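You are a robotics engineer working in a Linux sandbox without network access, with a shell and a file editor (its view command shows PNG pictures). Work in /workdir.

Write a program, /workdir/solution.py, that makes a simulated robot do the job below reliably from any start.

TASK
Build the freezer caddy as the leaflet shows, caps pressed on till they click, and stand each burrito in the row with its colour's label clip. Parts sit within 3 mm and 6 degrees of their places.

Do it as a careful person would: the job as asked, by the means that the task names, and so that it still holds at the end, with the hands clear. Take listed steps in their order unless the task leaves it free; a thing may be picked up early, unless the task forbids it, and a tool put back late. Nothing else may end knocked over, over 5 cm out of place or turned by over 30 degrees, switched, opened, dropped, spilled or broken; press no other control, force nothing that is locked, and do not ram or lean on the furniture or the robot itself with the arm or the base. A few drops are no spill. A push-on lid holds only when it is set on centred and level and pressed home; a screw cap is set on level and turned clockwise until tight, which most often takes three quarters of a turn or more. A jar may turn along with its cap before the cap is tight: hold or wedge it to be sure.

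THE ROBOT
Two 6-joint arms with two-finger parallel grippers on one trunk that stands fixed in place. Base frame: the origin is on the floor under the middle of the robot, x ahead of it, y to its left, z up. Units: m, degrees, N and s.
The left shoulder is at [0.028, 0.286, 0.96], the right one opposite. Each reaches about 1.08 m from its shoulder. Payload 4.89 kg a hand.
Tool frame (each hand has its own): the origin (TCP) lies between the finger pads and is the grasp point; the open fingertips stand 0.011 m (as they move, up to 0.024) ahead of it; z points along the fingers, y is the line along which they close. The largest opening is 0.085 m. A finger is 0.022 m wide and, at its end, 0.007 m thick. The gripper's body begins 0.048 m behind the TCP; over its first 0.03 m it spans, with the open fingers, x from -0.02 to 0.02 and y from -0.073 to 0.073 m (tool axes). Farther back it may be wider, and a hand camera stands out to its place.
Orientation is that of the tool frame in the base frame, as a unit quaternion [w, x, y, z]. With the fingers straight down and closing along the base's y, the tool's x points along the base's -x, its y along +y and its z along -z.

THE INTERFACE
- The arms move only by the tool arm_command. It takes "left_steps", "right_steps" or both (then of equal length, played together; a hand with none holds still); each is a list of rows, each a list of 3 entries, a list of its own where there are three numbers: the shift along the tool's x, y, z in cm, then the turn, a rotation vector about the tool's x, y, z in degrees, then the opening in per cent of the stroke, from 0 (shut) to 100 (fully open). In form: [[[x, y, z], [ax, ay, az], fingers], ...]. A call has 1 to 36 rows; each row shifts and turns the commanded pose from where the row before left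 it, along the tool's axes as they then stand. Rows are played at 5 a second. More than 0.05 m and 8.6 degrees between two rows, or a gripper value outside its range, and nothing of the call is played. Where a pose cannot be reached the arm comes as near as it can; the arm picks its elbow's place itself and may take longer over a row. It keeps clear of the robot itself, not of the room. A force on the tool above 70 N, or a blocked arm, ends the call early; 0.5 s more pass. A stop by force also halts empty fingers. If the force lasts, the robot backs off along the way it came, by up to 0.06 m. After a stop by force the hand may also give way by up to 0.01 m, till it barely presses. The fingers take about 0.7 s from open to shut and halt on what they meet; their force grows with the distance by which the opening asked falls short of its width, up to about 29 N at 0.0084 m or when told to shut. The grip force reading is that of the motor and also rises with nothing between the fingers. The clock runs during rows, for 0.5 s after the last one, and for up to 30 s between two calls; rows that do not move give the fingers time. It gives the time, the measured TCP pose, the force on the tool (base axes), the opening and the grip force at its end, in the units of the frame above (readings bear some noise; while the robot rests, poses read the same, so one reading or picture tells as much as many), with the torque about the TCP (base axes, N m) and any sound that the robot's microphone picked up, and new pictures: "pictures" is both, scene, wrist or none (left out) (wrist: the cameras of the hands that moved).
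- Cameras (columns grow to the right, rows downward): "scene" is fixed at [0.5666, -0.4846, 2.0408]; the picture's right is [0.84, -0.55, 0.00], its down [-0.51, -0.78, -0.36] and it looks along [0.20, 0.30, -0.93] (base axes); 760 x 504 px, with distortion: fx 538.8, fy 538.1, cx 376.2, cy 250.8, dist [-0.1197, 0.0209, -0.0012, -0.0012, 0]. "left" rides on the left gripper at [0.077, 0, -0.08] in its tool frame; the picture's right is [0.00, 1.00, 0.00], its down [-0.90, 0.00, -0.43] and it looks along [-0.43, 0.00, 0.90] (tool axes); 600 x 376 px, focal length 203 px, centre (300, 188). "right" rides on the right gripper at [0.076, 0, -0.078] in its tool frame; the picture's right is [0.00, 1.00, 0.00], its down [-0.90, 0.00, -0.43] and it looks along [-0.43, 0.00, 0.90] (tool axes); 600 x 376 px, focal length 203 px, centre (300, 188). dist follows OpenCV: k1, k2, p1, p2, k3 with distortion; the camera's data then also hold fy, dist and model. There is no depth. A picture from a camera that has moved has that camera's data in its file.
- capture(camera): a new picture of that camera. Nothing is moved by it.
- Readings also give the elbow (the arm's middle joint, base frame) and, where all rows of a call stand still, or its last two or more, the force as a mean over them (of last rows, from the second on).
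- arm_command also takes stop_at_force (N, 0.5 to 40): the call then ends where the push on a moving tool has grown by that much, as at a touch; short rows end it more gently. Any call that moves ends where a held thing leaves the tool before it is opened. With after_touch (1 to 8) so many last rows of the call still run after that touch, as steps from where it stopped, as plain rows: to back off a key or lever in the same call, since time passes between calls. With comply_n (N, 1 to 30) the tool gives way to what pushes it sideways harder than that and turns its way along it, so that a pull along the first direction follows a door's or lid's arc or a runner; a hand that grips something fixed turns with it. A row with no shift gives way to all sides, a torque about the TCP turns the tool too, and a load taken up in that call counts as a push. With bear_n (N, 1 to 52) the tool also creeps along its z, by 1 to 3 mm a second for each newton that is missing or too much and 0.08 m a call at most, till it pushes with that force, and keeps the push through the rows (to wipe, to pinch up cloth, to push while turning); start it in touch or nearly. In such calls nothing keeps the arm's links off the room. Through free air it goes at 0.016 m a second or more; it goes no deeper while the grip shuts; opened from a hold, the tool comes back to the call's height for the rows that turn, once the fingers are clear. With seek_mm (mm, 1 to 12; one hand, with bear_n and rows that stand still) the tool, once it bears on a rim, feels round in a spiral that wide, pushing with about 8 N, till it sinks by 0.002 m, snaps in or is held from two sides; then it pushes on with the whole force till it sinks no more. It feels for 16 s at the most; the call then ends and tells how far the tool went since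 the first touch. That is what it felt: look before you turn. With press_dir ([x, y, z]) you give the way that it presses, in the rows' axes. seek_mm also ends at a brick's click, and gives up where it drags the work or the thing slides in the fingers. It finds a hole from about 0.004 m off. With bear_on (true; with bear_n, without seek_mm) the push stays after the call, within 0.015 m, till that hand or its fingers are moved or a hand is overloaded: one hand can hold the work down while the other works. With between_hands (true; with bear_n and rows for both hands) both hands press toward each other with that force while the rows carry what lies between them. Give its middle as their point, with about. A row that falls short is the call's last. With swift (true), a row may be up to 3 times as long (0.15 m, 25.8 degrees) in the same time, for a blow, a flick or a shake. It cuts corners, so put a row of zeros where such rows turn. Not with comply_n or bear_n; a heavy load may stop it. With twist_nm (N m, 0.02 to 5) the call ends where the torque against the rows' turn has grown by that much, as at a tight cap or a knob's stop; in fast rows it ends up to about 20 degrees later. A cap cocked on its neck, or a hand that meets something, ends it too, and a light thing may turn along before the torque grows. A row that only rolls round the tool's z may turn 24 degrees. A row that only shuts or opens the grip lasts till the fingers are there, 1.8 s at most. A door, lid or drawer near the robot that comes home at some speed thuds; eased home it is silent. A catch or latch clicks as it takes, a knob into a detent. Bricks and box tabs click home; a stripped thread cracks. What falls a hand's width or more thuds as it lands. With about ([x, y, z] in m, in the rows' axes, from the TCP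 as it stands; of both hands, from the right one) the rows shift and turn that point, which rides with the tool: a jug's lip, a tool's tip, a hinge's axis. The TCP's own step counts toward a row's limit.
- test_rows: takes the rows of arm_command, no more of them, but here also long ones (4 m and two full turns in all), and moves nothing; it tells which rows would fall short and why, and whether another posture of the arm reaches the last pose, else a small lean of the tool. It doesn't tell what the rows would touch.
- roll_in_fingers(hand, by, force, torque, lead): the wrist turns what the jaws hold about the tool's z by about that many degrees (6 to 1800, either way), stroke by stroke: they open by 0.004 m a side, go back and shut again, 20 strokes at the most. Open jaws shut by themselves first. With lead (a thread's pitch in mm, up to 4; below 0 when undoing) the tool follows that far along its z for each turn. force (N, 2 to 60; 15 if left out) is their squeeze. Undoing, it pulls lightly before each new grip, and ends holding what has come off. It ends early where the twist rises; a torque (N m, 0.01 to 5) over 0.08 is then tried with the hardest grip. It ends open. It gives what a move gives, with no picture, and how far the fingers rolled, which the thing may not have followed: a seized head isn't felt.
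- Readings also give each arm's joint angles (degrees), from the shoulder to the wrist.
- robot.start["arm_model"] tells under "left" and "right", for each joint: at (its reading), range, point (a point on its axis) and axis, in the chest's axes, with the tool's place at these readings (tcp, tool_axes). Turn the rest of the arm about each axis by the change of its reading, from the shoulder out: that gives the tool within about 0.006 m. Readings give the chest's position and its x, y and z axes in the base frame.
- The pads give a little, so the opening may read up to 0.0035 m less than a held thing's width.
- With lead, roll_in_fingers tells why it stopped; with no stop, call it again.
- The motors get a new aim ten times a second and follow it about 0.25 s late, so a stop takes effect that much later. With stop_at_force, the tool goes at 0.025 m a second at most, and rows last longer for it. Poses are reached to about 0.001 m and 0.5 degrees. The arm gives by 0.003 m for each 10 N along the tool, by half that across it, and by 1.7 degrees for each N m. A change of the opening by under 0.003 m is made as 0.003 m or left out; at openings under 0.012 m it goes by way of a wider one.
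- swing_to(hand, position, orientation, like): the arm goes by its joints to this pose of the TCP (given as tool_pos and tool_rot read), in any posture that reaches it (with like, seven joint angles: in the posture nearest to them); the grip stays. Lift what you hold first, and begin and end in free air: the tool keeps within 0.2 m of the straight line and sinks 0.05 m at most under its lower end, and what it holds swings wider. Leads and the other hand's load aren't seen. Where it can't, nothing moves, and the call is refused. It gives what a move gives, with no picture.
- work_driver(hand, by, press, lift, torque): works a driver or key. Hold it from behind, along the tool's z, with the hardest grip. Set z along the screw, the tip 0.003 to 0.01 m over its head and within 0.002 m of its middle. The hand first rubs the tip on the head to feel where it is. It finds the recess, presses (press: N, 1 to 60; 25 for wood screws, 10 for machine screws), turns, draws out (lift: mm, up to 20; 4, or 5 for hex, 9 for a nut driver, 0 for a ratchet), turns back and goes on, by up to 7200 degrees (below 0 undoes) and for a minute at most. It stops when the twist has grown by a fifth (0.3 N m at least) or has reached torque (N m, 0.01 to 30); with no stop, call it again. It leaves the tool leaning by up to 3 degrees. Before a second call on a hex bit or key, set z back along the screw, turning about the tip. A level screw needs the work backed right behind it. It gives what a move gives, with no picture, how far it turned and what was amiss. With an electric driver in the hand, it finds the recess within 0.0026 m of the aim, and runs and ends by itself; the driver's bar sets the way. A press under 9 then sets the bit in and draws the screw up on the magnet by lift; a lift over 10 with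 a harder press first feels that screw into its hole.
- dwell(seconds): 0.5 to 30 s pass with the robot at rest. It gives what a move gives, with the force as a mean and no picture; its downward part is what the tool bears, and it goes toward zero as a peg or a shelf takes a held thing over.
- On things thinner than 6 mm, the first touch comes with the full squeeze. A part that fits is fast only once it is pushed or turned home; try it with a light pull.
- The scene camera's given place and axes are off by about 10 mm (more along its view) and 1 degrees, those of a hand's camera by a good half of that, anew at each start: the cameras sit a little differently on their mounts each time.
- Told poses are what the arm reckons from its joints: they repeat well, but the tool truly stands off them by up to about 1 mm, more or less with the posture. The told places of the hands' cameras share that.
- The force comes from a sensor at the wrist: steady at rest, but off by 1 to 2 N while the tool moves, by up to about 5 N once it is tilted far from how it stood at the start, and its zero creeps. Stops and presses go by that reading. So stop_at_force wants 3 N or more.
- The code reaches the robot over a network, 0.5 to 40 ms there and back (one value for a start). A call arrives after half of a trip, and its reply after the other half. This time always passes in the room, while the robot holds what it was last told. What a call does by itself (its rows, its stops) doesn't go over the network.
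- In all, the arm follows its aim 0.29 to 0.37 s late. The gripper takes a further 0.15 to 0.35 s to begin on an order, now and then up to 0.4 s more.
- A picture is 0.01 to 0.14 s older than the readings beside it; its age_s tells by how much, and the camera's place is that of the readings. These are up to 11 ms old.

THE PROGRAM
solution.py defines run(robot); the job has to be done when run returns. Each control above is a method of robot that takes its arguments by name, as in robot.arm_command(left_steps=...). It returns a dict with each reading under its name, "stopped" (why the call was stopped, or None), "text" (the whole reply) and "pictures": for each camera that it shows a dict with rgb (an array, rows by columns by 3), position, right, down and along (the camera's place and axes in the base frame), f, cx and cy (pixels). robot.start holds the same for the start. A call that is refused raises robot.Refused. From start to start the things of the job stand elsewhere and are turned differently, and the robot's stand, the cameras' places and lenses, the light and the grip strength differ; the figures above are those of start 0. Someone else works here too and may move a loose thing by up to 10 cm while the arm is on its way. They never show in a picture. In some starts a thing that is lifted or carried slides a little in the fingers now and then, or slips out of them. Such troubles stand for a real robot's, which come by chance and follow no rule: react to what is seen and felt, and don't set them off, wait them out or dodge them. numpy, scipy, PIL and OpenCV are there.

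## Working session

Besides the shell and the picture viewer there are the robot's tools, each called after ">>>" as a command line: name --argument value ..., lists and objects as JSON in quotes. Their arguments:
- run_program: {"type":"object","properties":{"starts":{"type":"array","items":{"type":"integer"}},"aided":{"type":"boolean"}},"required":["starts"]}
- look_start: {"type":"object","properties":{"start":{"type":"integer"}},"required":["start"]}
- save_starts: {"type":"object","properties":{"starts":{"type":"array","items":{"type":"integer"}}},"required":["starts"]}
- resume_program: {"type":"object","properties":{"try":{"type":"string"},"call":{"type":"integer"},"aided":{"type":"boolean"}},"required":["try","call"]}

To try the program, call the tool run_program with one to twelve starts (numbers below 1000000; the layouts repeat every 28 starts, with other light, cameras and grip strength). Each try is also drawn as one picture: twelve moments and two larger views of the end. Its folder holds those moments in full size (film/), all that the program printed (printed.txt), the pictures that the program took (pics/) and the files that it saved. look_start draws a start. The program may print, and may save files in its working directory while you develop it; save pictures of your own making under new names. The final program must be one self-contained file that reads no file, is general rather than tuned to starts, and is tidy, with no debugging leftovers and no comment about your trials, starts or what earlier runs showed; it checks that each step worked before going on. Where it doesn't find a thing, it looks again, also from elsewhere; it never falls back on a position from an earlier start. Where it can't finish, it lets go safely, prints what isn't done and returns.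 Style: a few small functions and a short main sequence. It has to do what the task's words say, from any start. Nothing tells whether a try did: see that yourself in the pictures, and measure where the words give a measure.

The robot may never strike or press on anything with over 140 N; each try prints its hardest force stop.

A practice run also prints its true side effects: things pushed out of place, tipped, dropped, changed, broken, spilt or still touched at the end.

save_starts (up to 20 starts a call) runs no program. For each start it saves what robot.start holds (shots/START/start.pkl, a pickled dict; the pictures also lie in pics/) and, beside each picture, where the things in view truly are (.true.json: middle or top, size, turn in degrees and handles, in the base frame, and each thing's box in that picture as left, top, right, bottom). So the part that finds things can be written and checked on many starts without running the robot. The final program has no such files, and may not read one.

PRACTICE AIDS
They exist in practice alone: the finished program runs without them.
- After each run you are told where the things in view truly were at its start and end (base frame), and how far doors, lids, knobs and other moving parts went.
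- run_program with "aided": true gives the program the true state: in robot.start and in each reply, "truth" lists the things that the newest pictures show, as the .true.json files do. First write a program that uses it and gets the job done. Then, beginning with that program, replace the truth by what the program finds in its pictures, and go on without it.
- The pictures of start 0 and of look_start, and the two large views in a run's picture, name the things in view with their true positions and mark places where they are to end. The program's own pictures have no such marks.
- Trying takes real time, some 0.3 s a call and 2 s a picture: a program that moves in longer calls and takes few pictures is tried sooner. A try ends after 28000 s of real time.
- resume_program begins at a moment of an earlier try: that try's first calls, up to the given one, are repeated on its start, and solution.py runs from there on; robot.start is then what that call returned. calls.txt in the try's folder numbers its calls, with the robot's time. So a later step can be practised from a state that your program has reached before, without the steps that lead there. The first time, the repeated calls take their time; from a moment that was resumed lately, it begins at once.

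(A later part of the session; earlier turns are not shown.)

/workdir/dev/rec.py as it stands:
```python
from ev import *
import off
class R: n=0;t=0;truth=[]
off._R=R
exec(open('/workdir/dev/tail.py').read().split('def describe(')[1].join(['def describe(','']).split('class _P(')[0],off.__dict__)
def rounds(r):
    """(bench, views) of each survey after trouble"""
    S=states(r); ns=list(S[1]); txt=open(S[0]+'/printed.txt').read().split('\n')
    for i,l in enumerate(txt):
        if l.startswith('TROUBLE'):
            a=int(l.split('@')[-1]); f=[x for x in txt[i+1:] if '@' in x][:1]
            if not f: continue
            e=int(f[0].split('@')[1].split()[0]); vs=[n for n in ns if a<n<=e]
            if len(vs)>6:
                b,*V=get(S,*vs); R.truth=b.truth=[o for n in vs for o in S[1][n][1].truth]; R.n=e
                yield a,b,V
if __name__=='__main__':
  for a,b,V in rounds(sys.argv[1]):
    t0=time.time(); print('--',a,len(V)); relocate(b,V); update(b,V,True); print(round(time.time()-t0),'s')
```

```bash
cd /workdir && cat src/e_plan.py src/f_bench.py src/g_survey.py
```

```text
# ---------------------------------------------------------------- planning

# pose is the part's, turned to suit the grasp; the empty hand comes from or goes to away, the full one to above
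Hold = namedtuple("Hold", "cost arm grasp pose tool away above")
# the arm presses a part at tool and makes the motions; poses are all those that the part is to pass, also later on
Haul = namedtuple("Haul", "arm tool motions poses")
FAIR = 160  # the cost of taking and leaving a part beyond which it is better grasped anew on the way


def total_cost(holds):
    return sum(hold.cost for hold in holds)


def headroom(shape, pose, obstacles, margin):
    """How far a part has to rise from this pose to be clear of everything."""
    return next((lift for lift in range(10, 150, 5)
                 if clearance([Thing(shape, shift(z=lift) @ pose)], obstacles) >= margin), 150)


def room(arm, tool, gap, obstacles):
    """The arm's clearance in a pose; its larger parts are known less exactly than the fingers."""
    hand, *links = arm.body(arm.posture(tool), gap)
    return min(clearance([hand], obstacles), clearance(links, obstacles) - 5)


def stances(shape, pose, arm, grasp, lift, drops=(0,), skews=(0,), steep=True):
    """The ways in which an arm reaches a part with one grasp, the easiest first."""
    found = []
    for level in (pose @ twin @ grasp.pose for twin in shape.twins):
        if level[2, 2] > -0.1 or steep and (level[2, 2] > -0.45 or abs(level[2, 1]) > max(0.2, shape.rounding / 36)):
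            continue
        for drop, skew in product(drops, skews):
            tool = shift(z=drop) @ turned(level @ shift(z=15), turn(z=skew)) @ shift(z=-15)
            above = shift(z=lift - drop) @ tool
            away = next(filter(arm.reaches, (tool @ shift(z=-back) for back in (80, 60, 40))), None)
            if away is not None and arm.reaches(above) and arm.reaches(tool):
                cost = grasp.cost + max(arm.strain(tool), arm.strain(above)) + drop + skew ** 2
                found.append(Hold(cost, arm, grasp._replace(opening=min(grasp.opening + abs(skew), OPEN)),
                                  tool @ inv(grasp.pose), tool, away, above))
    return sorted(found, key=lambda hold: hold.cost)


def roomy(holds, obstacles):
    """The best of these holds among those that touch nothing on the way in and out."""
    best = None
    for hold in holds:
        if best and hold.cost >= best.cost:
            break
        poses = [(hold.tool @ nudge(offset(hold.tool, hold.away) * i / 3), hold.grasp.opening) for i in range(4)]
        poses += [(shift(z=lift) @ hold.tool, hold.grasp.width)
                  for lift in np.linspace(hold.grasp.graze, (hold.above - hold.tool)[2, 3], 3)]
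        least = 40
        for tool, gap in poses:
            least = min(least, room(hold.arm, tool, gap, obstacles)) if least > 1 else least
        cost = hold.cost + 3 * max(5 - least, 0)
        if least > 1 and (not best or cost < best.cost):
            best = hold._replace(cost=cost)
    return best


def pickups(part, arms, obstacles, skews=(0,)):
    """For each arm and grasp, the holds in which it reaches a part. A part in hand has just the one."""
    arm = part.holder
    if arm:
        grasp = arm.grasp._replace(pose=inv(part.local))
        return [(grasp, [Hold(0, arm, grasp, part.pose, arm.pose, arm.pose, arm.pose)])]
    lift = headroom(part.shape, part.pose, obstacles, 5)
    skews, steep = ((0,), False) if part.askew else (skews, True)
    return [(grasp, stances(part.shape, part.pose, arm, grasp, lift, skews=skews, steep=steep))
            for arm, grasp in product(arms, part.shape.grasps)]


def feasible(takes, obstacles):
    """For each of these takes that has room, its best hold."""
    return filter(None, (roomy(holds, obstacles) for _, holds in takes))


def direct(shape, takes, goal, obstacles, drops=(0,)):
    """The best two holds with one grasp: one of the takes, and one for leaving the part at goal."""
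    hover = headroom(shape, goal, obstacles, 15)
    choices = [(holds, stances(shape, goal, holds[0].arm, grasp, hover, drops)) for grasp, holds in takes if holds]
    best, least = None, np.inf
    for takes, leaves in sorted(filter(all, choices), key=lambda pair: pair[0][0].cost + pair[1][0].cost):
        if takes[0].cost + leaves[0].cost >= least:
            break
        take = roomy(takes, obstacles)
        leave = take and roomy(leaves, obstacles)
        if leave and take.cost + leave.cost < least:
            best, least = (take, leave), take.cost + leave.cost
    return best


def meeting(shape, grasps, places, obstacles):
    """The easiest holds in which two hands share a part in the air, with these grasps, at one of these places."""
    across = sum(arm.side * placed(grasp.pose, np.array([0, 0, -200])) for arm, grasp in grasps.items())
    along = sum(grasp.pose[:3, 2] for grasp in grasps.values()) + 0.01
    facing = turn(*Rotation.align_vectors([[0, 1, 0], [0, 0, -1]], [across, along])[0].as_rotvec(degrees=True))
    pairs = []
    for place, pitch, yaw in product(places, (0, -25, 25, -50), (0, 20, -20)):
        pose = shift(*place) @ turn(z=yaw) @ turn(y=pitch) @ facing
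        holds = [Hold(arm.strain(pose @ grasp.pose) + place[2] / 4, arm, grasp, pose, pose @ grasp.pose,
                      pose @ grasp.pose @ shift(z=-70), pose @ grasp.pose) for arm, grasp in grasps.items()]
        if all(hold.arm.reaches(tool) for hold in holds for tool in (hold.tool, hold.away)):
            pairs.append(holds)
    for holds in sorted(pairs, key=total_cost)[:40]:
        first, second = (hold.arm.body(hold.arm.posture(hold.tool), hold.grasp.opening) for hold in holds)
        if (clearance(first + second + [Thing(shape, holds[0].pose)], obstacles) > 20
                and min(clearance(first[1:], second), clearance(second[1:], first)) > 15):
            return holds


def relay(shape, takes, goal, arms, places, obstacles):
    """Holds for taking a part, giving it and receiving it in a grasp that suits its goal."""
    hover = headroom(shape, goal, obstacles, 15)
    leaves = filter(None, (roomy(stances(shape, goal, arm, grasp, hover, shape.drops), obstacles)
                           for arm, grasp in product(arms, shape.grasps)))
    pairs = [pair for pair in product(feasible(takes, obstacles), leaves) if pair[0].arm is not pair[1].arm]
    hand = lambda grasp, twin: [Thing(piece, twin @ grasp.pose) for piece in (fingers(grasp.opening), FITTINGS, PALM)]
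    apart = ((take, leave, twin) for take, leave in sorted(pairs, key=total_cost)
             for twin in shape.twins if clearance(hand(take.grasp, STILL), hand(leave.grasp, twin)) > 8)
    for take, leave, twin in islice(apart, 40):
        holds = meeting(shape, {take.arm: take.grasp, leave.arm: leave.grasp._replace(pose=twin @ leave.grasp.pose)},
                        places, obstacles)
        if holds:
            return take, holds[0], holds[1]._replace(grasp=leave.grasp)


def strokes(part, pose, site):
    """Short drags of a part, each as the spot along it that is pressed and the pose after it.

    A round part only goes along its axis. A flat panel can also be swung about either end."""
    if part.shape.rounding and abs(pose[2, 2]) < 0.5:
        return [(0, shift(*pose[:2, 2] * length) @ pose) for length in (20, -20)]
    found = [(0, shift(*site[:3, :2] @ way) @ pose) for way in product((0, 20, -20), repeat=2) if any(way)]
    if part.shape in PANELS and abs(pose[2, 1]) > 0.99:
        end = part.shape.halves[0, 0] - 15
        found += [(spot, turned(pose @ shift(-spot), turn(z=angle)) @ shift(spot))
                  for spot, angle in product((end, -end), (15, -15))]
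    return found


def slides(part, site, obstacles):
    """Chains of strokes that bring a part out into the open, the shortest first."""
    tight = min(clearance([part], obstacles), 2) - 1
    queue, seen = [(0, 0, [(None, part.pose)])], set()
    while queue:
        cost, _, chain = heappop(queue)
        spot, pose = chain[-1]
        way = offset(part.pose, pose)
        cell = (*np.round(way[:3] / 14), *np.round(way[3:] / 15))
        if cell in seen:
            continue
        seen.add(cell)
        space = clearance([Thing(part.shape, pose)], obstacles)
        if spot is None or space > tight and placed(inv(site) @ pose, part.shape.corners)[:, 1].min() > -180:
            if spot is not None and (space > 10 or not part.askew):
                yield chain[1:]
            for index, (pressed, after) in enumerate(strokes(part, pose, site)):
                effort = norm((after - pose)[:2, 3]) + (after - pose)[0, 3] / 2 + 60 * (pressed != spot)
                effort += max(10 - space, 0)
                heappush(queue, (cost + effort, (len(seen), index), chain + [(pressed, after)]))


def presses(part, spot, arms, obstacles):
    """Arms, and their poses with the shut fingertips just over a spot along a part; the easiest first."""
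    middle, up = np.array([spot, 0, 0]), part.pose[2, :3]
    top = shift(*placed(part.pose, middle)) @ shift(z=106 - part.shape.entry(middle + 100 * up, -up[None]).min())
    tools = [top @ pointing(heading, tilt) @ turn(z=spin) @ shift(z=-fingertip(0))
             for heading, tilt, spin in product(range(-90, 91, 15), (0, 15, 30, 45, 55), range(0, 360, 90))]
    return sorted(((arm, tool) for arm, tool in product(arms, tools) if passes(arm, tool, obstacles)),
                  key=lambda press: press[0].strain(press[1]))


def passes(arm, tool, obstacles):
    """Whether an arm with shut fingers can come down to a pose."""
    tools = tool, shift(z=40) @ tool
    return all(map(arm.reaches, tools)) and all(room(arm, tool, 0, obstacles) > 3 for tool in tools)


def haul(part, site, arms, obstacles):
    """How to begin dragging a part to where it can be grasped, even if it arrives a little off."""
    choices = lru_cache(lambda spot: presses(part, spot, arms, obstacles)[:60])
    errors = [nudge([5 * x, 5 * y, 0, 0, 0, 5 * x * y]) for x, y in CORNERS]
    for chain in islice(slides(part, site, obstacles[1:]), 1500):
        spot, ends = chain[0][0], (Thing(part.shape, turned(chain[-1][1], error)) for error in errors)
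        if choices(spot) and all(any(feasible(pickups(end, arms, obstacles), obstacles)) for end in ends):
            motions = [pose @ inv(part.pose) for _, pose in takewhile(lambda stroke: stroke[0] == spot, chain)]
            plans = [(arm, tool, list(takewhile(lambda motion: passes(arm, motion @ tool, obstacles), motions)))
                     for arm, tool in choices(spot)]
            plan = max(plans, key=lambda plan: len(plan[2]))
            if len(plan[2]) >= min(len(motions), 3):
                return Haul(*plan, [pose for _, pose in chain])


def claim(arm, tools, gap, shape, poses):
    """Stand-ins for the room that an arm and a part take up in these poses."""
    return [link for tool in tools for link in arm.body(arm.posture(tool), gap)] + [Thing(shape, pose) for pose in poses]


# ---------------------------------------------------------------- the bench

class Bench:
    """The two arms and what is known of the things on the counter."""

    def __init__(self, robot):
        self.robot, self.arms = robot, [Arm(robot, "left"), Arm(robot, "right")]
        self.things = [Thing(TOP, shift(z=COUNTER))]
        self.site = shift(800, 0, COUNTER) @ turn(z=-90)  # the middle of the work, with y toward the wall
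        self.base = None

    def other(self, arm):
        return self.arms[arm is self.arms[0]]

    def held_by(self, holder):
        return [thing for thing in self.things if thing.holder is holder]

    def loose(self, shape):
        return [thing for thing in self.held_by(None) if thing.shape is shape]

    def loose_parts(self):
        return [thing for thing in self.held_by(None) if isinstance(thing.shape, Part)]

    def loads(self):
        return [thing for thing in self.things if thing.holder in self.arms]

    def built(self):
        """The rigid parts that are in the caddy."""
        return [part for part in self.held_by(self.base) if part.shape.rounding < 10]

    def filled(self, goal):
        return any(part.holder and norm((part.local - goal)[:3, 3]) < 20 for part in self.held_by(self.base))

    def missing(self):
        return [(shape, goal) for shape, goal in STEPS if not self.filled(goal)]

    def free_slots(self, places=SLOTS):
        """Where a panel could stand in a rack."""
        slots = [rack.pose @ shift(0, y, 38) for rack in self.loose(RACK) for y in places]
        return [slot for slot in slots if all(norm((thing.pose - slot)[:3, 3]) > 20 for thing in self.things)]

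    def without(self, *things):
        return [thing for thing in self.things if thing not in things]

    def margin(self, arm, tool, more=()):
        """The clearance of an arm, and of what it holds, from all else."""
        other, load = self.other(arm), self.held_by(arm)
        movers = arm.body(arm.posture(tool), arm.gap) + [Thing(part.shape, tool @ part.local) for part in load]
        return clearance(movers, [*self.without(*load), *other.body(other.posture(other.pose), other.gap), *more])

    def travel(self, arm, goal):
        """Go by the first route whose clearance grows well from that at its two ends."""
        if within(arm.pose, goal, 2, 1):
            return
        ends = [(pose[:3, 3], self.margin(arm, pose)) for pose in (arm.pose, goal)]
        for care in (0.6, 0.4, 0.2):
            def free(pose):
                wanted = [min(margin, care * margin) - 1 + care * norm(pose[:3, 3] - end) / 2.4 for end, margin in ends]
                return self.margin(arm, pose) >= min(40 * care, *wanted)
            for poses in self.routes(arm, goal, free):
                if all(map(free, poses)):
                    return arm.move(poses)
        raise Trouble(f"no free way for the {arm.name} arm")

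    def routes(self, arm, goal, free):
        """Routes to try. A load is kept low over the counter where that can be done."""
        if self.held_by(arm):
            for track in self.tracks(arm.pose[:2, 3], goal[:2, 3], self.held_by(arm)[0].shape):
                yield from arm.skim(track, goal, free)
        start, end = arm.posture(arm.pose), arm.posture(goal)
        yield arm.arc([start, end])
        for height, middle in (1070, []), (1150, []), (1250, []), (1250, [arm.posture(arm.home)]):
            yield arm.arc([start, arm.raised(start, height), *middle, arm.raised(end, height), end])

    def tracks(self, start, end, load):
        """Ways over the counter, straight or by the caddy's corners; first those where a fall would do least harm."""
        def cost(track):
            points = np.vstack([np.linspace(a, b, int(norm(b - a) / 5) + 1) for a, b in zip(track, track[1:])])
            x, y, _ = placed(inv(self.base.pose), np.c_[points, points[:, 0] * 0]).T
            over, behind = (abs(x) < 90) & (abs(y) < 62), (abs(x) < 120) & (y > 62)
            return len(points) + 3 * over.sum() * (load.radius < 40) + behind.sum()
        corners = [placed(self.base.pose, np.array([125 * x, 90 * y, 0]))[:2] for x, y in CORNERS]
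        detours = [[], *zip(corners), *product(corners, corners)]
        return sorted(([start, *detour, end] for detour in detours), key=cost)[:2] + [[start, end]]

    def stand_by(self, arm):
        """Move an arm out of the way; with a load it stays over the counter."""
        waiting = arm.looking(placed(self.site, np.array([-arm.side * 420, -100, 0])), DOWN, 350)
        self.travel(arm, waiting if self.held_by(arm) else arm.home)

    def look(self, arm):
        other = self.other(arm)
        return View(arm, self.robot.capture(camera=arm.name)["pictures"][arm.name],
                    other.body(other.posture(other.pose), other.gap))

    def tour(self, arm, stops, centre=(0, 0, 0)):
        """Take pictures. A stop is a place (outward, back and up from centre), a side, a tilt and a distance."""
        self.stand_by(self.other(arm))
        views = []
        for x, y, z, side, tilt, distance in stops:
            pose = arm.looking(placed(self.site, np.add([-arm.side * x, y, z], centre)),
                               self.site @ pointing(90 - arm.side * side, tilt), distance)
            if arm.reaches(pose) and self.margin(arm, pose) > 25:
                self.travel(arm, pose)
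                views.append(self.look(arm))
        return views


# ---------------------------------------------------------------- finding things

FIRST_LOOKS = [(100, 0, 0, 0, 25, 430), (200, 0, 0, 30, 15, 450), (0, -80, 0, 15, 10, 450)]
AROUND_BASE = [(0, 0, 30, 0, 10, 270), (0, 0, 30, 80, 15, 280), (0, 0, 30, -60, 20, 280), (0, 0, 30, 45, 55, 280)]
OVER_COUNTER = [(200, -60, 0, 0, 5, 380), (420, 20, 0, 0, 15, 400), (260, 110, 0, 0, 25, 360)]
CLOSE_UP = [(0, 0, 0, 0, 15, 210), (0, 0, 0, 80, 35, 210), (0, 0, 0, -50, 35, 210)]
MATCH, TRACE = 0.35, 0.2  # the shares of its outline that a thing must show to be located, and to be there at all


def refit(views, thing, others, reaches=(6, 4, 3, 2)):
    """Fit a thing that lies about or is held; returns how well it matches."""
    play = [4, 0.5, 4, 1, 4, 0.5] if thing.holder else [4, 4, 3, 3, 3, 3] if thing.askew else [5, 5, 0, 0, 0, 4]
    others = others + [Thing(RACK_LOAD, STILL, thing)] * (thing.shape is RACK)
    return fit(product(views, [thing]), others, {thing: play}, reaches)[thing]


def calibrate(base, arm, views):
    """Fit the bare base together with the place of the arm's camera."""
    loose = {base: [10, 10, 2, 0, 0, 4], arm.mount: [6, 6, 10, 1, 1, 1]}
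    fit(product(views, [base]), [], loose, (14, 14, 12, 8, 5, 3))
    sights = [(view, thing) for view in views for thing in (base, view.robot_parts[-1])]
    return fit(sights, [], loose, (5, 3, 2, 1.5, 1.5))[base]


def find_base(bench):
    """Find the base and the leaflet, and calibrate the cameras on the way. Returns the pictures."""
    views = {arm: [] for arm in bench.arms}
    for stop in FIRST_LOOKS:
        for arm in bench.arms:
            views[arm] += bench.tour(arm, [stop])
        seen = sum(views.values(), [])
        base = Thing(BASE, next(guesses(seen, BASE, [], bench.site)))
        if refit(seen, base, [], (12, 8, 5)) > 0.1:
            break
    bench.base, bench.site = base, base.pose
    leaflet = Thing(LEAFLET, bench.site @ shift(0, 171) @ turn(x=-30))
    bench.things += [base, leaflet, Thing(LEAFLET_FOOT, turn(x=30), leaflet)]
    for arm in reversed(bench.arms):
        views[arm] += bench.tour(arm, AROUND_BASE)
        match = calibrate(base, arm, views[arm])
        print("cal", arm.name, round(match, 2), offset(arm.told_mount, arm.mount.local).round(1), offset(bench.site, bench.base.pose).round(1))  #DBG
        if match < MATCH:
            raise Trouble("the caddy's base was not found")
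    return [view for arm in bench.arms for view in views[arm][:-1]]


def right_way_up(views, part):
    """The pose of a part, turned so that its marks are where the pictures show them, and in doubt upright."""
    shape = part.shape

    def marked(view, pose):
        eye = (inv(pose) @ view.camera)[:3, 3]
        pale, *beside = sample(view.channel(shape.colour), view.project(pose, shape.marks)).T
        contrast = np.clip(np.min(beside, axis=0) - pale, -0.1, 0.5).mean() - 0.04
        return contrast * max(eye @ shape.face / norm(eye) - 0.3, 0) * (200 / norm(eye)) ** 2

    def support(pose):
        return pose[2, 2] / 10 + sum(marked(view, pose @ twin) for view, twin in product(views, HALF_TURN))

    return max(part.pose, part.pose @ turn(y=180), key=support)


def candidates(bench, views, shape):
    """Poses worth trying for a shape: by its colour, and in or on the racks."""
    poses = list(guesses(views, shape, bench.things, bench.site))
    if shape is RACK:
        return [poses[0] @ shift(y=y) for y in range(-24, 41, 8)]
    if shape in PANELS:
        return poses + bench.free_slots()
    return poses + [shift(z=8) @ pose for pose in poses if clearance([Thing(shape, pose)], bench.loose(RACK)) < 6]


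def possible(bench, thing):
    """Whether a thing would neither hang in the air nor reach into another."""
    solid = [other for other in bench.things if other.shape is not RACK]
    return bool(thing.holder) or clearance([thing], solid) > -6 and clearance([thing], bench.things) < 12


def search(bench, views, shape, anyhow, doubted):
    """Look for one more thing of this shape. After trouble it may lie anyhow, or have fallen into its place."""
    poses = candidates(bench, views, shape) + [thing.pose for thing in doubted if thing.shape is shape]
    things = [Thing(shape, pose) for pose in poses]
    matches = {thing: refit(views, thing, bench.things) - thing.askew / 10 for thing in things}
    if anyhow and shape is not RACK:
        for thing in (Thing(shape, pose) for pose in tumbles(views, shape, bench.things, bench.site)):
            matches[thing] = refit(views, thing, bench.things, (12, 8, 6, 4, 3, 2)) - 0.1
        for part in (Thing(shape, goal, bench.base) for kind, goal in bench.missing() if kind is shape):
            matches[part] = fit(product(views, [part]), bench.things, {part: [1, 1, 0.5, 1, 1, 1]})[part]
    best = max(matches, key=lambda thing: matches[thing] * possible(bench, thing))
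    if matches[best] > MATCH and possible(bench, best):
        if shape is not RACK and len(shape.marks) and (anyhow or best.pose[2, 2] < 0.5) and not best.holder:
            best.local = right_way_up(views, best)
        bench.things.append(best)
    print("  found" if best in bench.things else "  NOT found", "again" * anyhow, shape.name, np.sort(list(matches.values()))[::-1][:4], "askew" * int(best.askew), describe(bench, best))  #DBG


def update(bench, views, anyhow=False, doubted=()):
    """Check what is known against the pictures and search them for what is missing; returns what is newly found."""
    doubted = [*doubted, *(thing for thing in bench.held_by(None)
                           if thing.shape in SEARCH_ORDER and refit(views, thing, bench.things) < MATCH + 0.1)]
    for thing in doubted: print("  doubted", thing.shape.name, describe(bench, thing))  #DBG
    bench.things = bench.without(*doubted)
    known = len(bench.things)
    for shape in dict.fromkeys(SEARCH_ORDER):
        for _ in range(SEARCH_ORDER.count(shape) - sum(thing.shape is shape for thing in bench.things)):
            search(bench, views, shape, anyhow, doubted)
    return bench.things[known:]


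def reconsider(bench, views, thing, match, starts, play):
    """Fit a thing afresh from each start. It is moved, and that is told, only if it then matches clearly better."""
    sights = list(product(views, [thing] + bench.built() * (thing is bench.base)))
    results = [(match + 0.08, thing.local)]
    for thing.local in starts:
        results.append((fit(sights, bench.things, {thing: play}, (12, 8, 5, 3, 2, 1.5))[thing], thing.local))
    best, thing.local = max(results, key=lambda result: result[0])
    return best > match + 0.08


def relocate(bench, views):
    """Find the caddy again, in case it has been moved."""
    base = bench.base
    match = fit(product(views, [base, *bench.built()]), bench.things, {base: [1.5, 1.5, 0.7, 0, 0, 0.7]})[base]
    guess = next(guesses(views, BASE, bench.without(base, *bench.held_by(base)), bench.site))
    reconsider(bench, views, base, match, [base.local, guess], [6, 6, 0, 0, 0, 3])
    print("  caddy", round(match, 2), offset(base.local, guess).round(1), offset(bench.site, base.pose).round(1))  #DBG


def look_round(bench, stops, side=0, centre=(0, 0, 0)):
    """Pictures from both hands, taken from a little to the side if asked."""
    stops = [(x, y, z, heading + side, tilt, distance) for x, y, z, heading, tilt, distance in stops]
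    return [view for arm in bench.arms for view in bench.tour(arm, stops, centre)]
```

```bash
cd /workdir && cat dev/t89.py dev/tail.py; cat dev/ed.py
```

```text
# offline chains from recorded fallen panels
from rec import *
import off
class Done(Exception): pass
def build(case):
    run,a,site,things,centre,i=case
    b=Bench(FakeRobot(0)); b.site=site; T=[Thing(getattr(off,n),l) for n,l,h in things]
    for t,(n,l,h) in zip(T,things): t.holder=None if h is None else T[h]
    b.things=T; b.base=[t for t in T if t.shape is BASE][0]; return b,T[i]
LOG=[]; rng=np.random.default_rng(0)
def d(b,P): P=inv(b.site)@P; return '(%.0f %.0f %.0f y%.0f)'%(*P[:3,3],np.degrees(np.arctan2(P[1,0],P[0,0])))
def put(b,h,p): p.local,p.holder=h.pose,None; LOG.append('move %s%s'%(p.shape.name,d(b,p.pose)))
def ins(*a): LOG.append('direct'); raise Done
def drg(b,p,plan):
    if plan:
        P=plan.motions[-1]@p.pose
        if p.askew and p.shape in PANELS and clearance([Thing(p.shape,P)],b.without(p)[1:])>1: P=shift(*P[:2,3],COUNTER)@turn(z=np.degrees(np.arctan2(P[1,0],P[0,0])))@p.shape.rests[1]
        Q=turned(P,shift(*rng.normal(size=2)*2)@turn(z=rng.normal()*3)); p.local=Q if clearance([Thing(p.shape,Q)],b.without(p)[1:])>0 else P
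        LOG.append('drag %s %s%d/%d%s'%(p.shape.name,plan.arm.name[0],len(plan.motions),len(plan.poses),d(b,p.pose)))
    return bool(plan)
off.take=lambda *a:None; off.put_down=put; off.insert=ins; off.drag=drg; off.print=lambda *a:None; off.truth_error=lambda *a:''
def chain(b,p,n=16):
    LOG.clear()
    def still(*a): LOG.append('pass'); raise Done
    b.stand_by=still; sh=p.shape
    b.things=b.without(*[])
    loose=b.loose; b.loose=lambda s:[p] if s is sh else loose(s)
    try:
        for i in range(n): off.advance(b,sh,[g for s,g in STEPS if s is sh and not b.filled(g)][0])
    except Done: return True
    except Trouble as t: LOG.append(str(t))
    return False
def allcases(): return [c for k in '01' for c in pickle.load(open('/workdir/v/fallen%s.pkl'%k,'rb'))]
if __name__=='__main__':
  C=allcases(); sel=eval(sys.argv[1])
  for i in sel:
    if i>=len(C): break
    b,p=build(C[i]); t0=time.time(); s=d(b,p.pose)+' tilt%.0f'%np.degrees(np.arcsin(min(1,abs(p.pose[2,1]))))
    ok=chain(b,p); print(i,C[i][0],C[i][1],p.shape.name,s,'OK' if ok else 'FAIL','%.0fs'%(time.time()-t0),*LOG,flush=True)


# ---- development helpers
import pickle as _pickle, time as _time, traceback as _tb, io as _io
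np.set_printoptions(suppress=True, linewidth=200, precision=2)
import builtins as _b
def print(*a):
    with open('log.txt', 'a') as f: _b.print(*a, file=f)
    if str(a[0]).startswith(('Stopped', 'END', 'Traceback')): _b.print(*a)
class _Rec:
    def __init__(s, robot): s.r, s.n, s.start, s.Refused, s.truth, s.t = robot, 0, robot.start, robot.Refused, {}, 0; s.note(robot.start)
    def note(s, r):
        s.t = r.get('time_s', s.t)
        for p in (r.get('pictures') or {}).values(): p['n'] = s.n
        if r.get('truth') is not None: s.truth = r['truth']
        if r.get('heard') and r['heard'] != 'snap': print('   HEARD', r['heard'], 'call', s.n)
        if r.get('stopped') and 'as much as was asked' not in r['stopped']: print('   STOPPED', r['stopped'], 'call', s.n)
        odd = [l for l in r.get('text', '').split('\n') if l and 'joints allow' not in l and not l.startswith(('left_', 'right_', 'chest', 'time', 'heard', 'stopped', 'picture'))]
        if odd and 'time_s' in r and s.n: print('   TEXT', odd, s.n)
        return r
    def arm_command(s, **k):
        s.n += 1
        if _D.get('now') and _D['now'][0] == _D.get('phase'):
            key = [a for a in k if a.endswith('_steps')][0]; rows = k[key]
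            if rows[0][2] == 0 and len(rows) > 2:
                cut = min(int(_D['now'][1]), len(rows) - 2) if _D['now'][1] > 1 else max(int(_D['now'][1] * (len(rows) - 2 if _D['phase'] != 'lower' else 8)), 0); gap = (_B[0].arms[key[0] == 'r'].gap + 9) / .85
                tail = (rows[cut:cut + 3] + [[[0, 0, 0], [0, 0, 0], 0]] * 6)[:6]
                k = {key: rows[:cut][:30] + [[a, b, gap] for a, b, _ in tail]}
                r = s.note(s.r.arm_command(**k)); s.n += 1
                print('INJECT', _D.pop('now'), 'row', cut, 'of', len(rows), 'at', (inv(_B[0].site) @ np.r_[np.multiply(r[key[:-5] + 'tool_pos'], 1000), 1])[:3].round(), '@%d' % s.n)
                r = s.note(s.r.arm_command(**{key: [[[0, 0, 0], [0, 0, 0], 0]] * 6})); r['stopped'] = 'the held thing left the tool'
                return r
        return s.note(s.r.arm_command(**k))
    def capture(s, **k): s.n += 1; return s.note(s.r.capture(**k))
    def dwell(s, **k): s.n += 1; return s.note(s.r.dwell(**k))
def describe(bench, t):
    P = inv(bench.site) @ t.pose
    up = int(np.argmax(abs(P[2, :3]))); ax = 0 if up == 2 or 'burr' not in t.shape.name else 2
    return '@%d t%d (%.0f %.0f %.0f up%s%s yaw %.0f) %s' % (_R.n, _R.t, *P[:3, 3], '+-'[int(P[2, up] < 0)], 'xyz'[up], np.degrees(np.arctan2(P[1, ax], P[0, ax])), truth_error(bench, t))
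def describe_hold(h):
    p = h.arm.posture(h.tool)
    return '[%s c%.0f t%.0f r%.0f e%.0f s%.0f o%.0f g(%.0f %.0f)]' % (h.arm.name[0].upper(), h.cost, np.degrees(np.arccos(min(1, -h.tool[2, 2]))), np.degrees(np.arcsin(h.tool[2, 1])), p[2], p[5], h.grasp.opening, h.grasp.pose[0, 3], h.grasp.pose[2, 3])
def truth_error(bench, t):
    c = [o for o in _R.truth if o['name'].split()[-1] == t.shape.name.split()[-1]]
    if not c: return ''
    o = min(c, key=lambda o: norm(np.multiply(o['centre'], 1000) - t.pose[:3, 3]))
    return 'TRUE%s tilt %s' % (((np.multiply(o['centre'], 1000) - t.pose[:3, 3]) @ bench.site[:3, :3]).round(1), o.get('tilt'))
class _P(_pickle.Pickler):
    def persistent_id(s, o):
        if isinstance(o, type) and o.__name__ in ('Thing', 'Frame', 'View', 'Arm', 'Bench', 'Grasp', 'Hold'): return ('global', o.__name__)
        if isinstance(o, Shape):
            n = [k for k, v in globals().items() if v is o]
            return ('global', n[0]) if n else ('fingers', [g for g in range(-2, 90) if fingers(g) is o][0])
        if isinstance(o, _Rec): return ('none',)
        if isinstance(o, np.ndarray) and o.size > 20000: return ('none',)
_vi = View.__init__
def _vinit(self, arm, picture, *a):
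    _vi(self, arm, picture, *a); self.n, self.arm = picture['n'], arm
    if _B[0] is not None:
        with open('state.pkl', 'ab') as f: _B[0].truth = _R.truth; _P(f).dump((self.n, self, _B[0]))
View.__init__ = _vinit
_B = [None]; _bi = Bench.__init__
def _binit(self, robot): _bi(self, robot); _B[0] = self
Bench.__init__ = _binit
_D = {}
def _phased(f, name):
    def g(*a, **k):
        old = _D.get('phase'); _D['phase'] = name if name != 'carry' or a[0].held_by(a[1]) else None
        try: return f(*a, **k)
        finally: _D['phase'] = old
    return g
Bench.travel, take, lower = _phased(Bench.travel, 'carry'), _phased(take, 'lift'), _phased(lower, 'lower')
_install = install
def install(bench, shape, goal):
    i = [g is goal for _, g in STEPS].index(True)
    if i > _CFG.get('last', 99): return
    rng = np.random.default_rng([_R.seed, i, _CFG.get('seed', 0)]); _D.pop('now', None)
    if i in _CFG.get('drops', {}): _D['now'] = _CFG['drops'][i]
    elif _CFG.get('early'): _D['now'] = ('carry', int(rng.integers(2, 10))) if rng.random() < _CFG['p'] else None
    elif rng.random() < _CFG.get('p', 0): _D['now'] = (str(rng.choice(['carry', 'lower', 'lift'], p=[.8, .1, .1])), round(rng.random(), 2))
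    try: _install(bench, shape, goal)
    except Trouble as t:
        print('FAILED', i, shape.name, t, '@%d' % _R.n); _D['fails'] = _D.get('fails', 0) + 1
        if not _CFG.get('p') or _D['fails'] > 1 or bench.loads(): raise
def _resume(robot):
    import base64
    class U(_pickle.Unpickler):
        def persistent_load(s, p): return None if p[0] == 'none' else fingers(p[1]) if p[0] == 'fingers' else globals()[p[1]]
    b = _B[0] = U(_io.BytesIO(base64.b64decode(_CFG['state']))).load()[2]; b.robot = robot
    for a in b.arms: a.robot = robot; a.read(robot.start)
    try:
        if _CFG.get('recover'): recover(b, 0)
        for shape, goal in STEPS: install(b, shape, goal)
    except Trouble as t: print('Stopped', t)
    withdraw(b)
_run = _resume if 'state' in _CFG else run
def run(robot):
    global _R
    _R = _Rec(robot); _R.n = _CFG.get('n', 0); _R.seed = int(abs(robot.start['left_tool_pos'][0] * 1e4 + robot.start['right_tool_pos'][1] * 1e7)); t0 = _time.process_time()
    try: _run(_R)
    except Exception: print(_tb.format_exc())
    print('END calls', _R.n, 'time', _R.t, 'cpu', round(_time.process_time() - t0))
def sub(p,*pairs):
    p='/workdir/'+(p if '/' in p else 'src/'+p); s=open(p).read()
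    for a,b in pairs:
        assert s.count(a)==1,(p,s.count(a),a); s=s.replace(a,b)
    open(p,'w').write(s)
```

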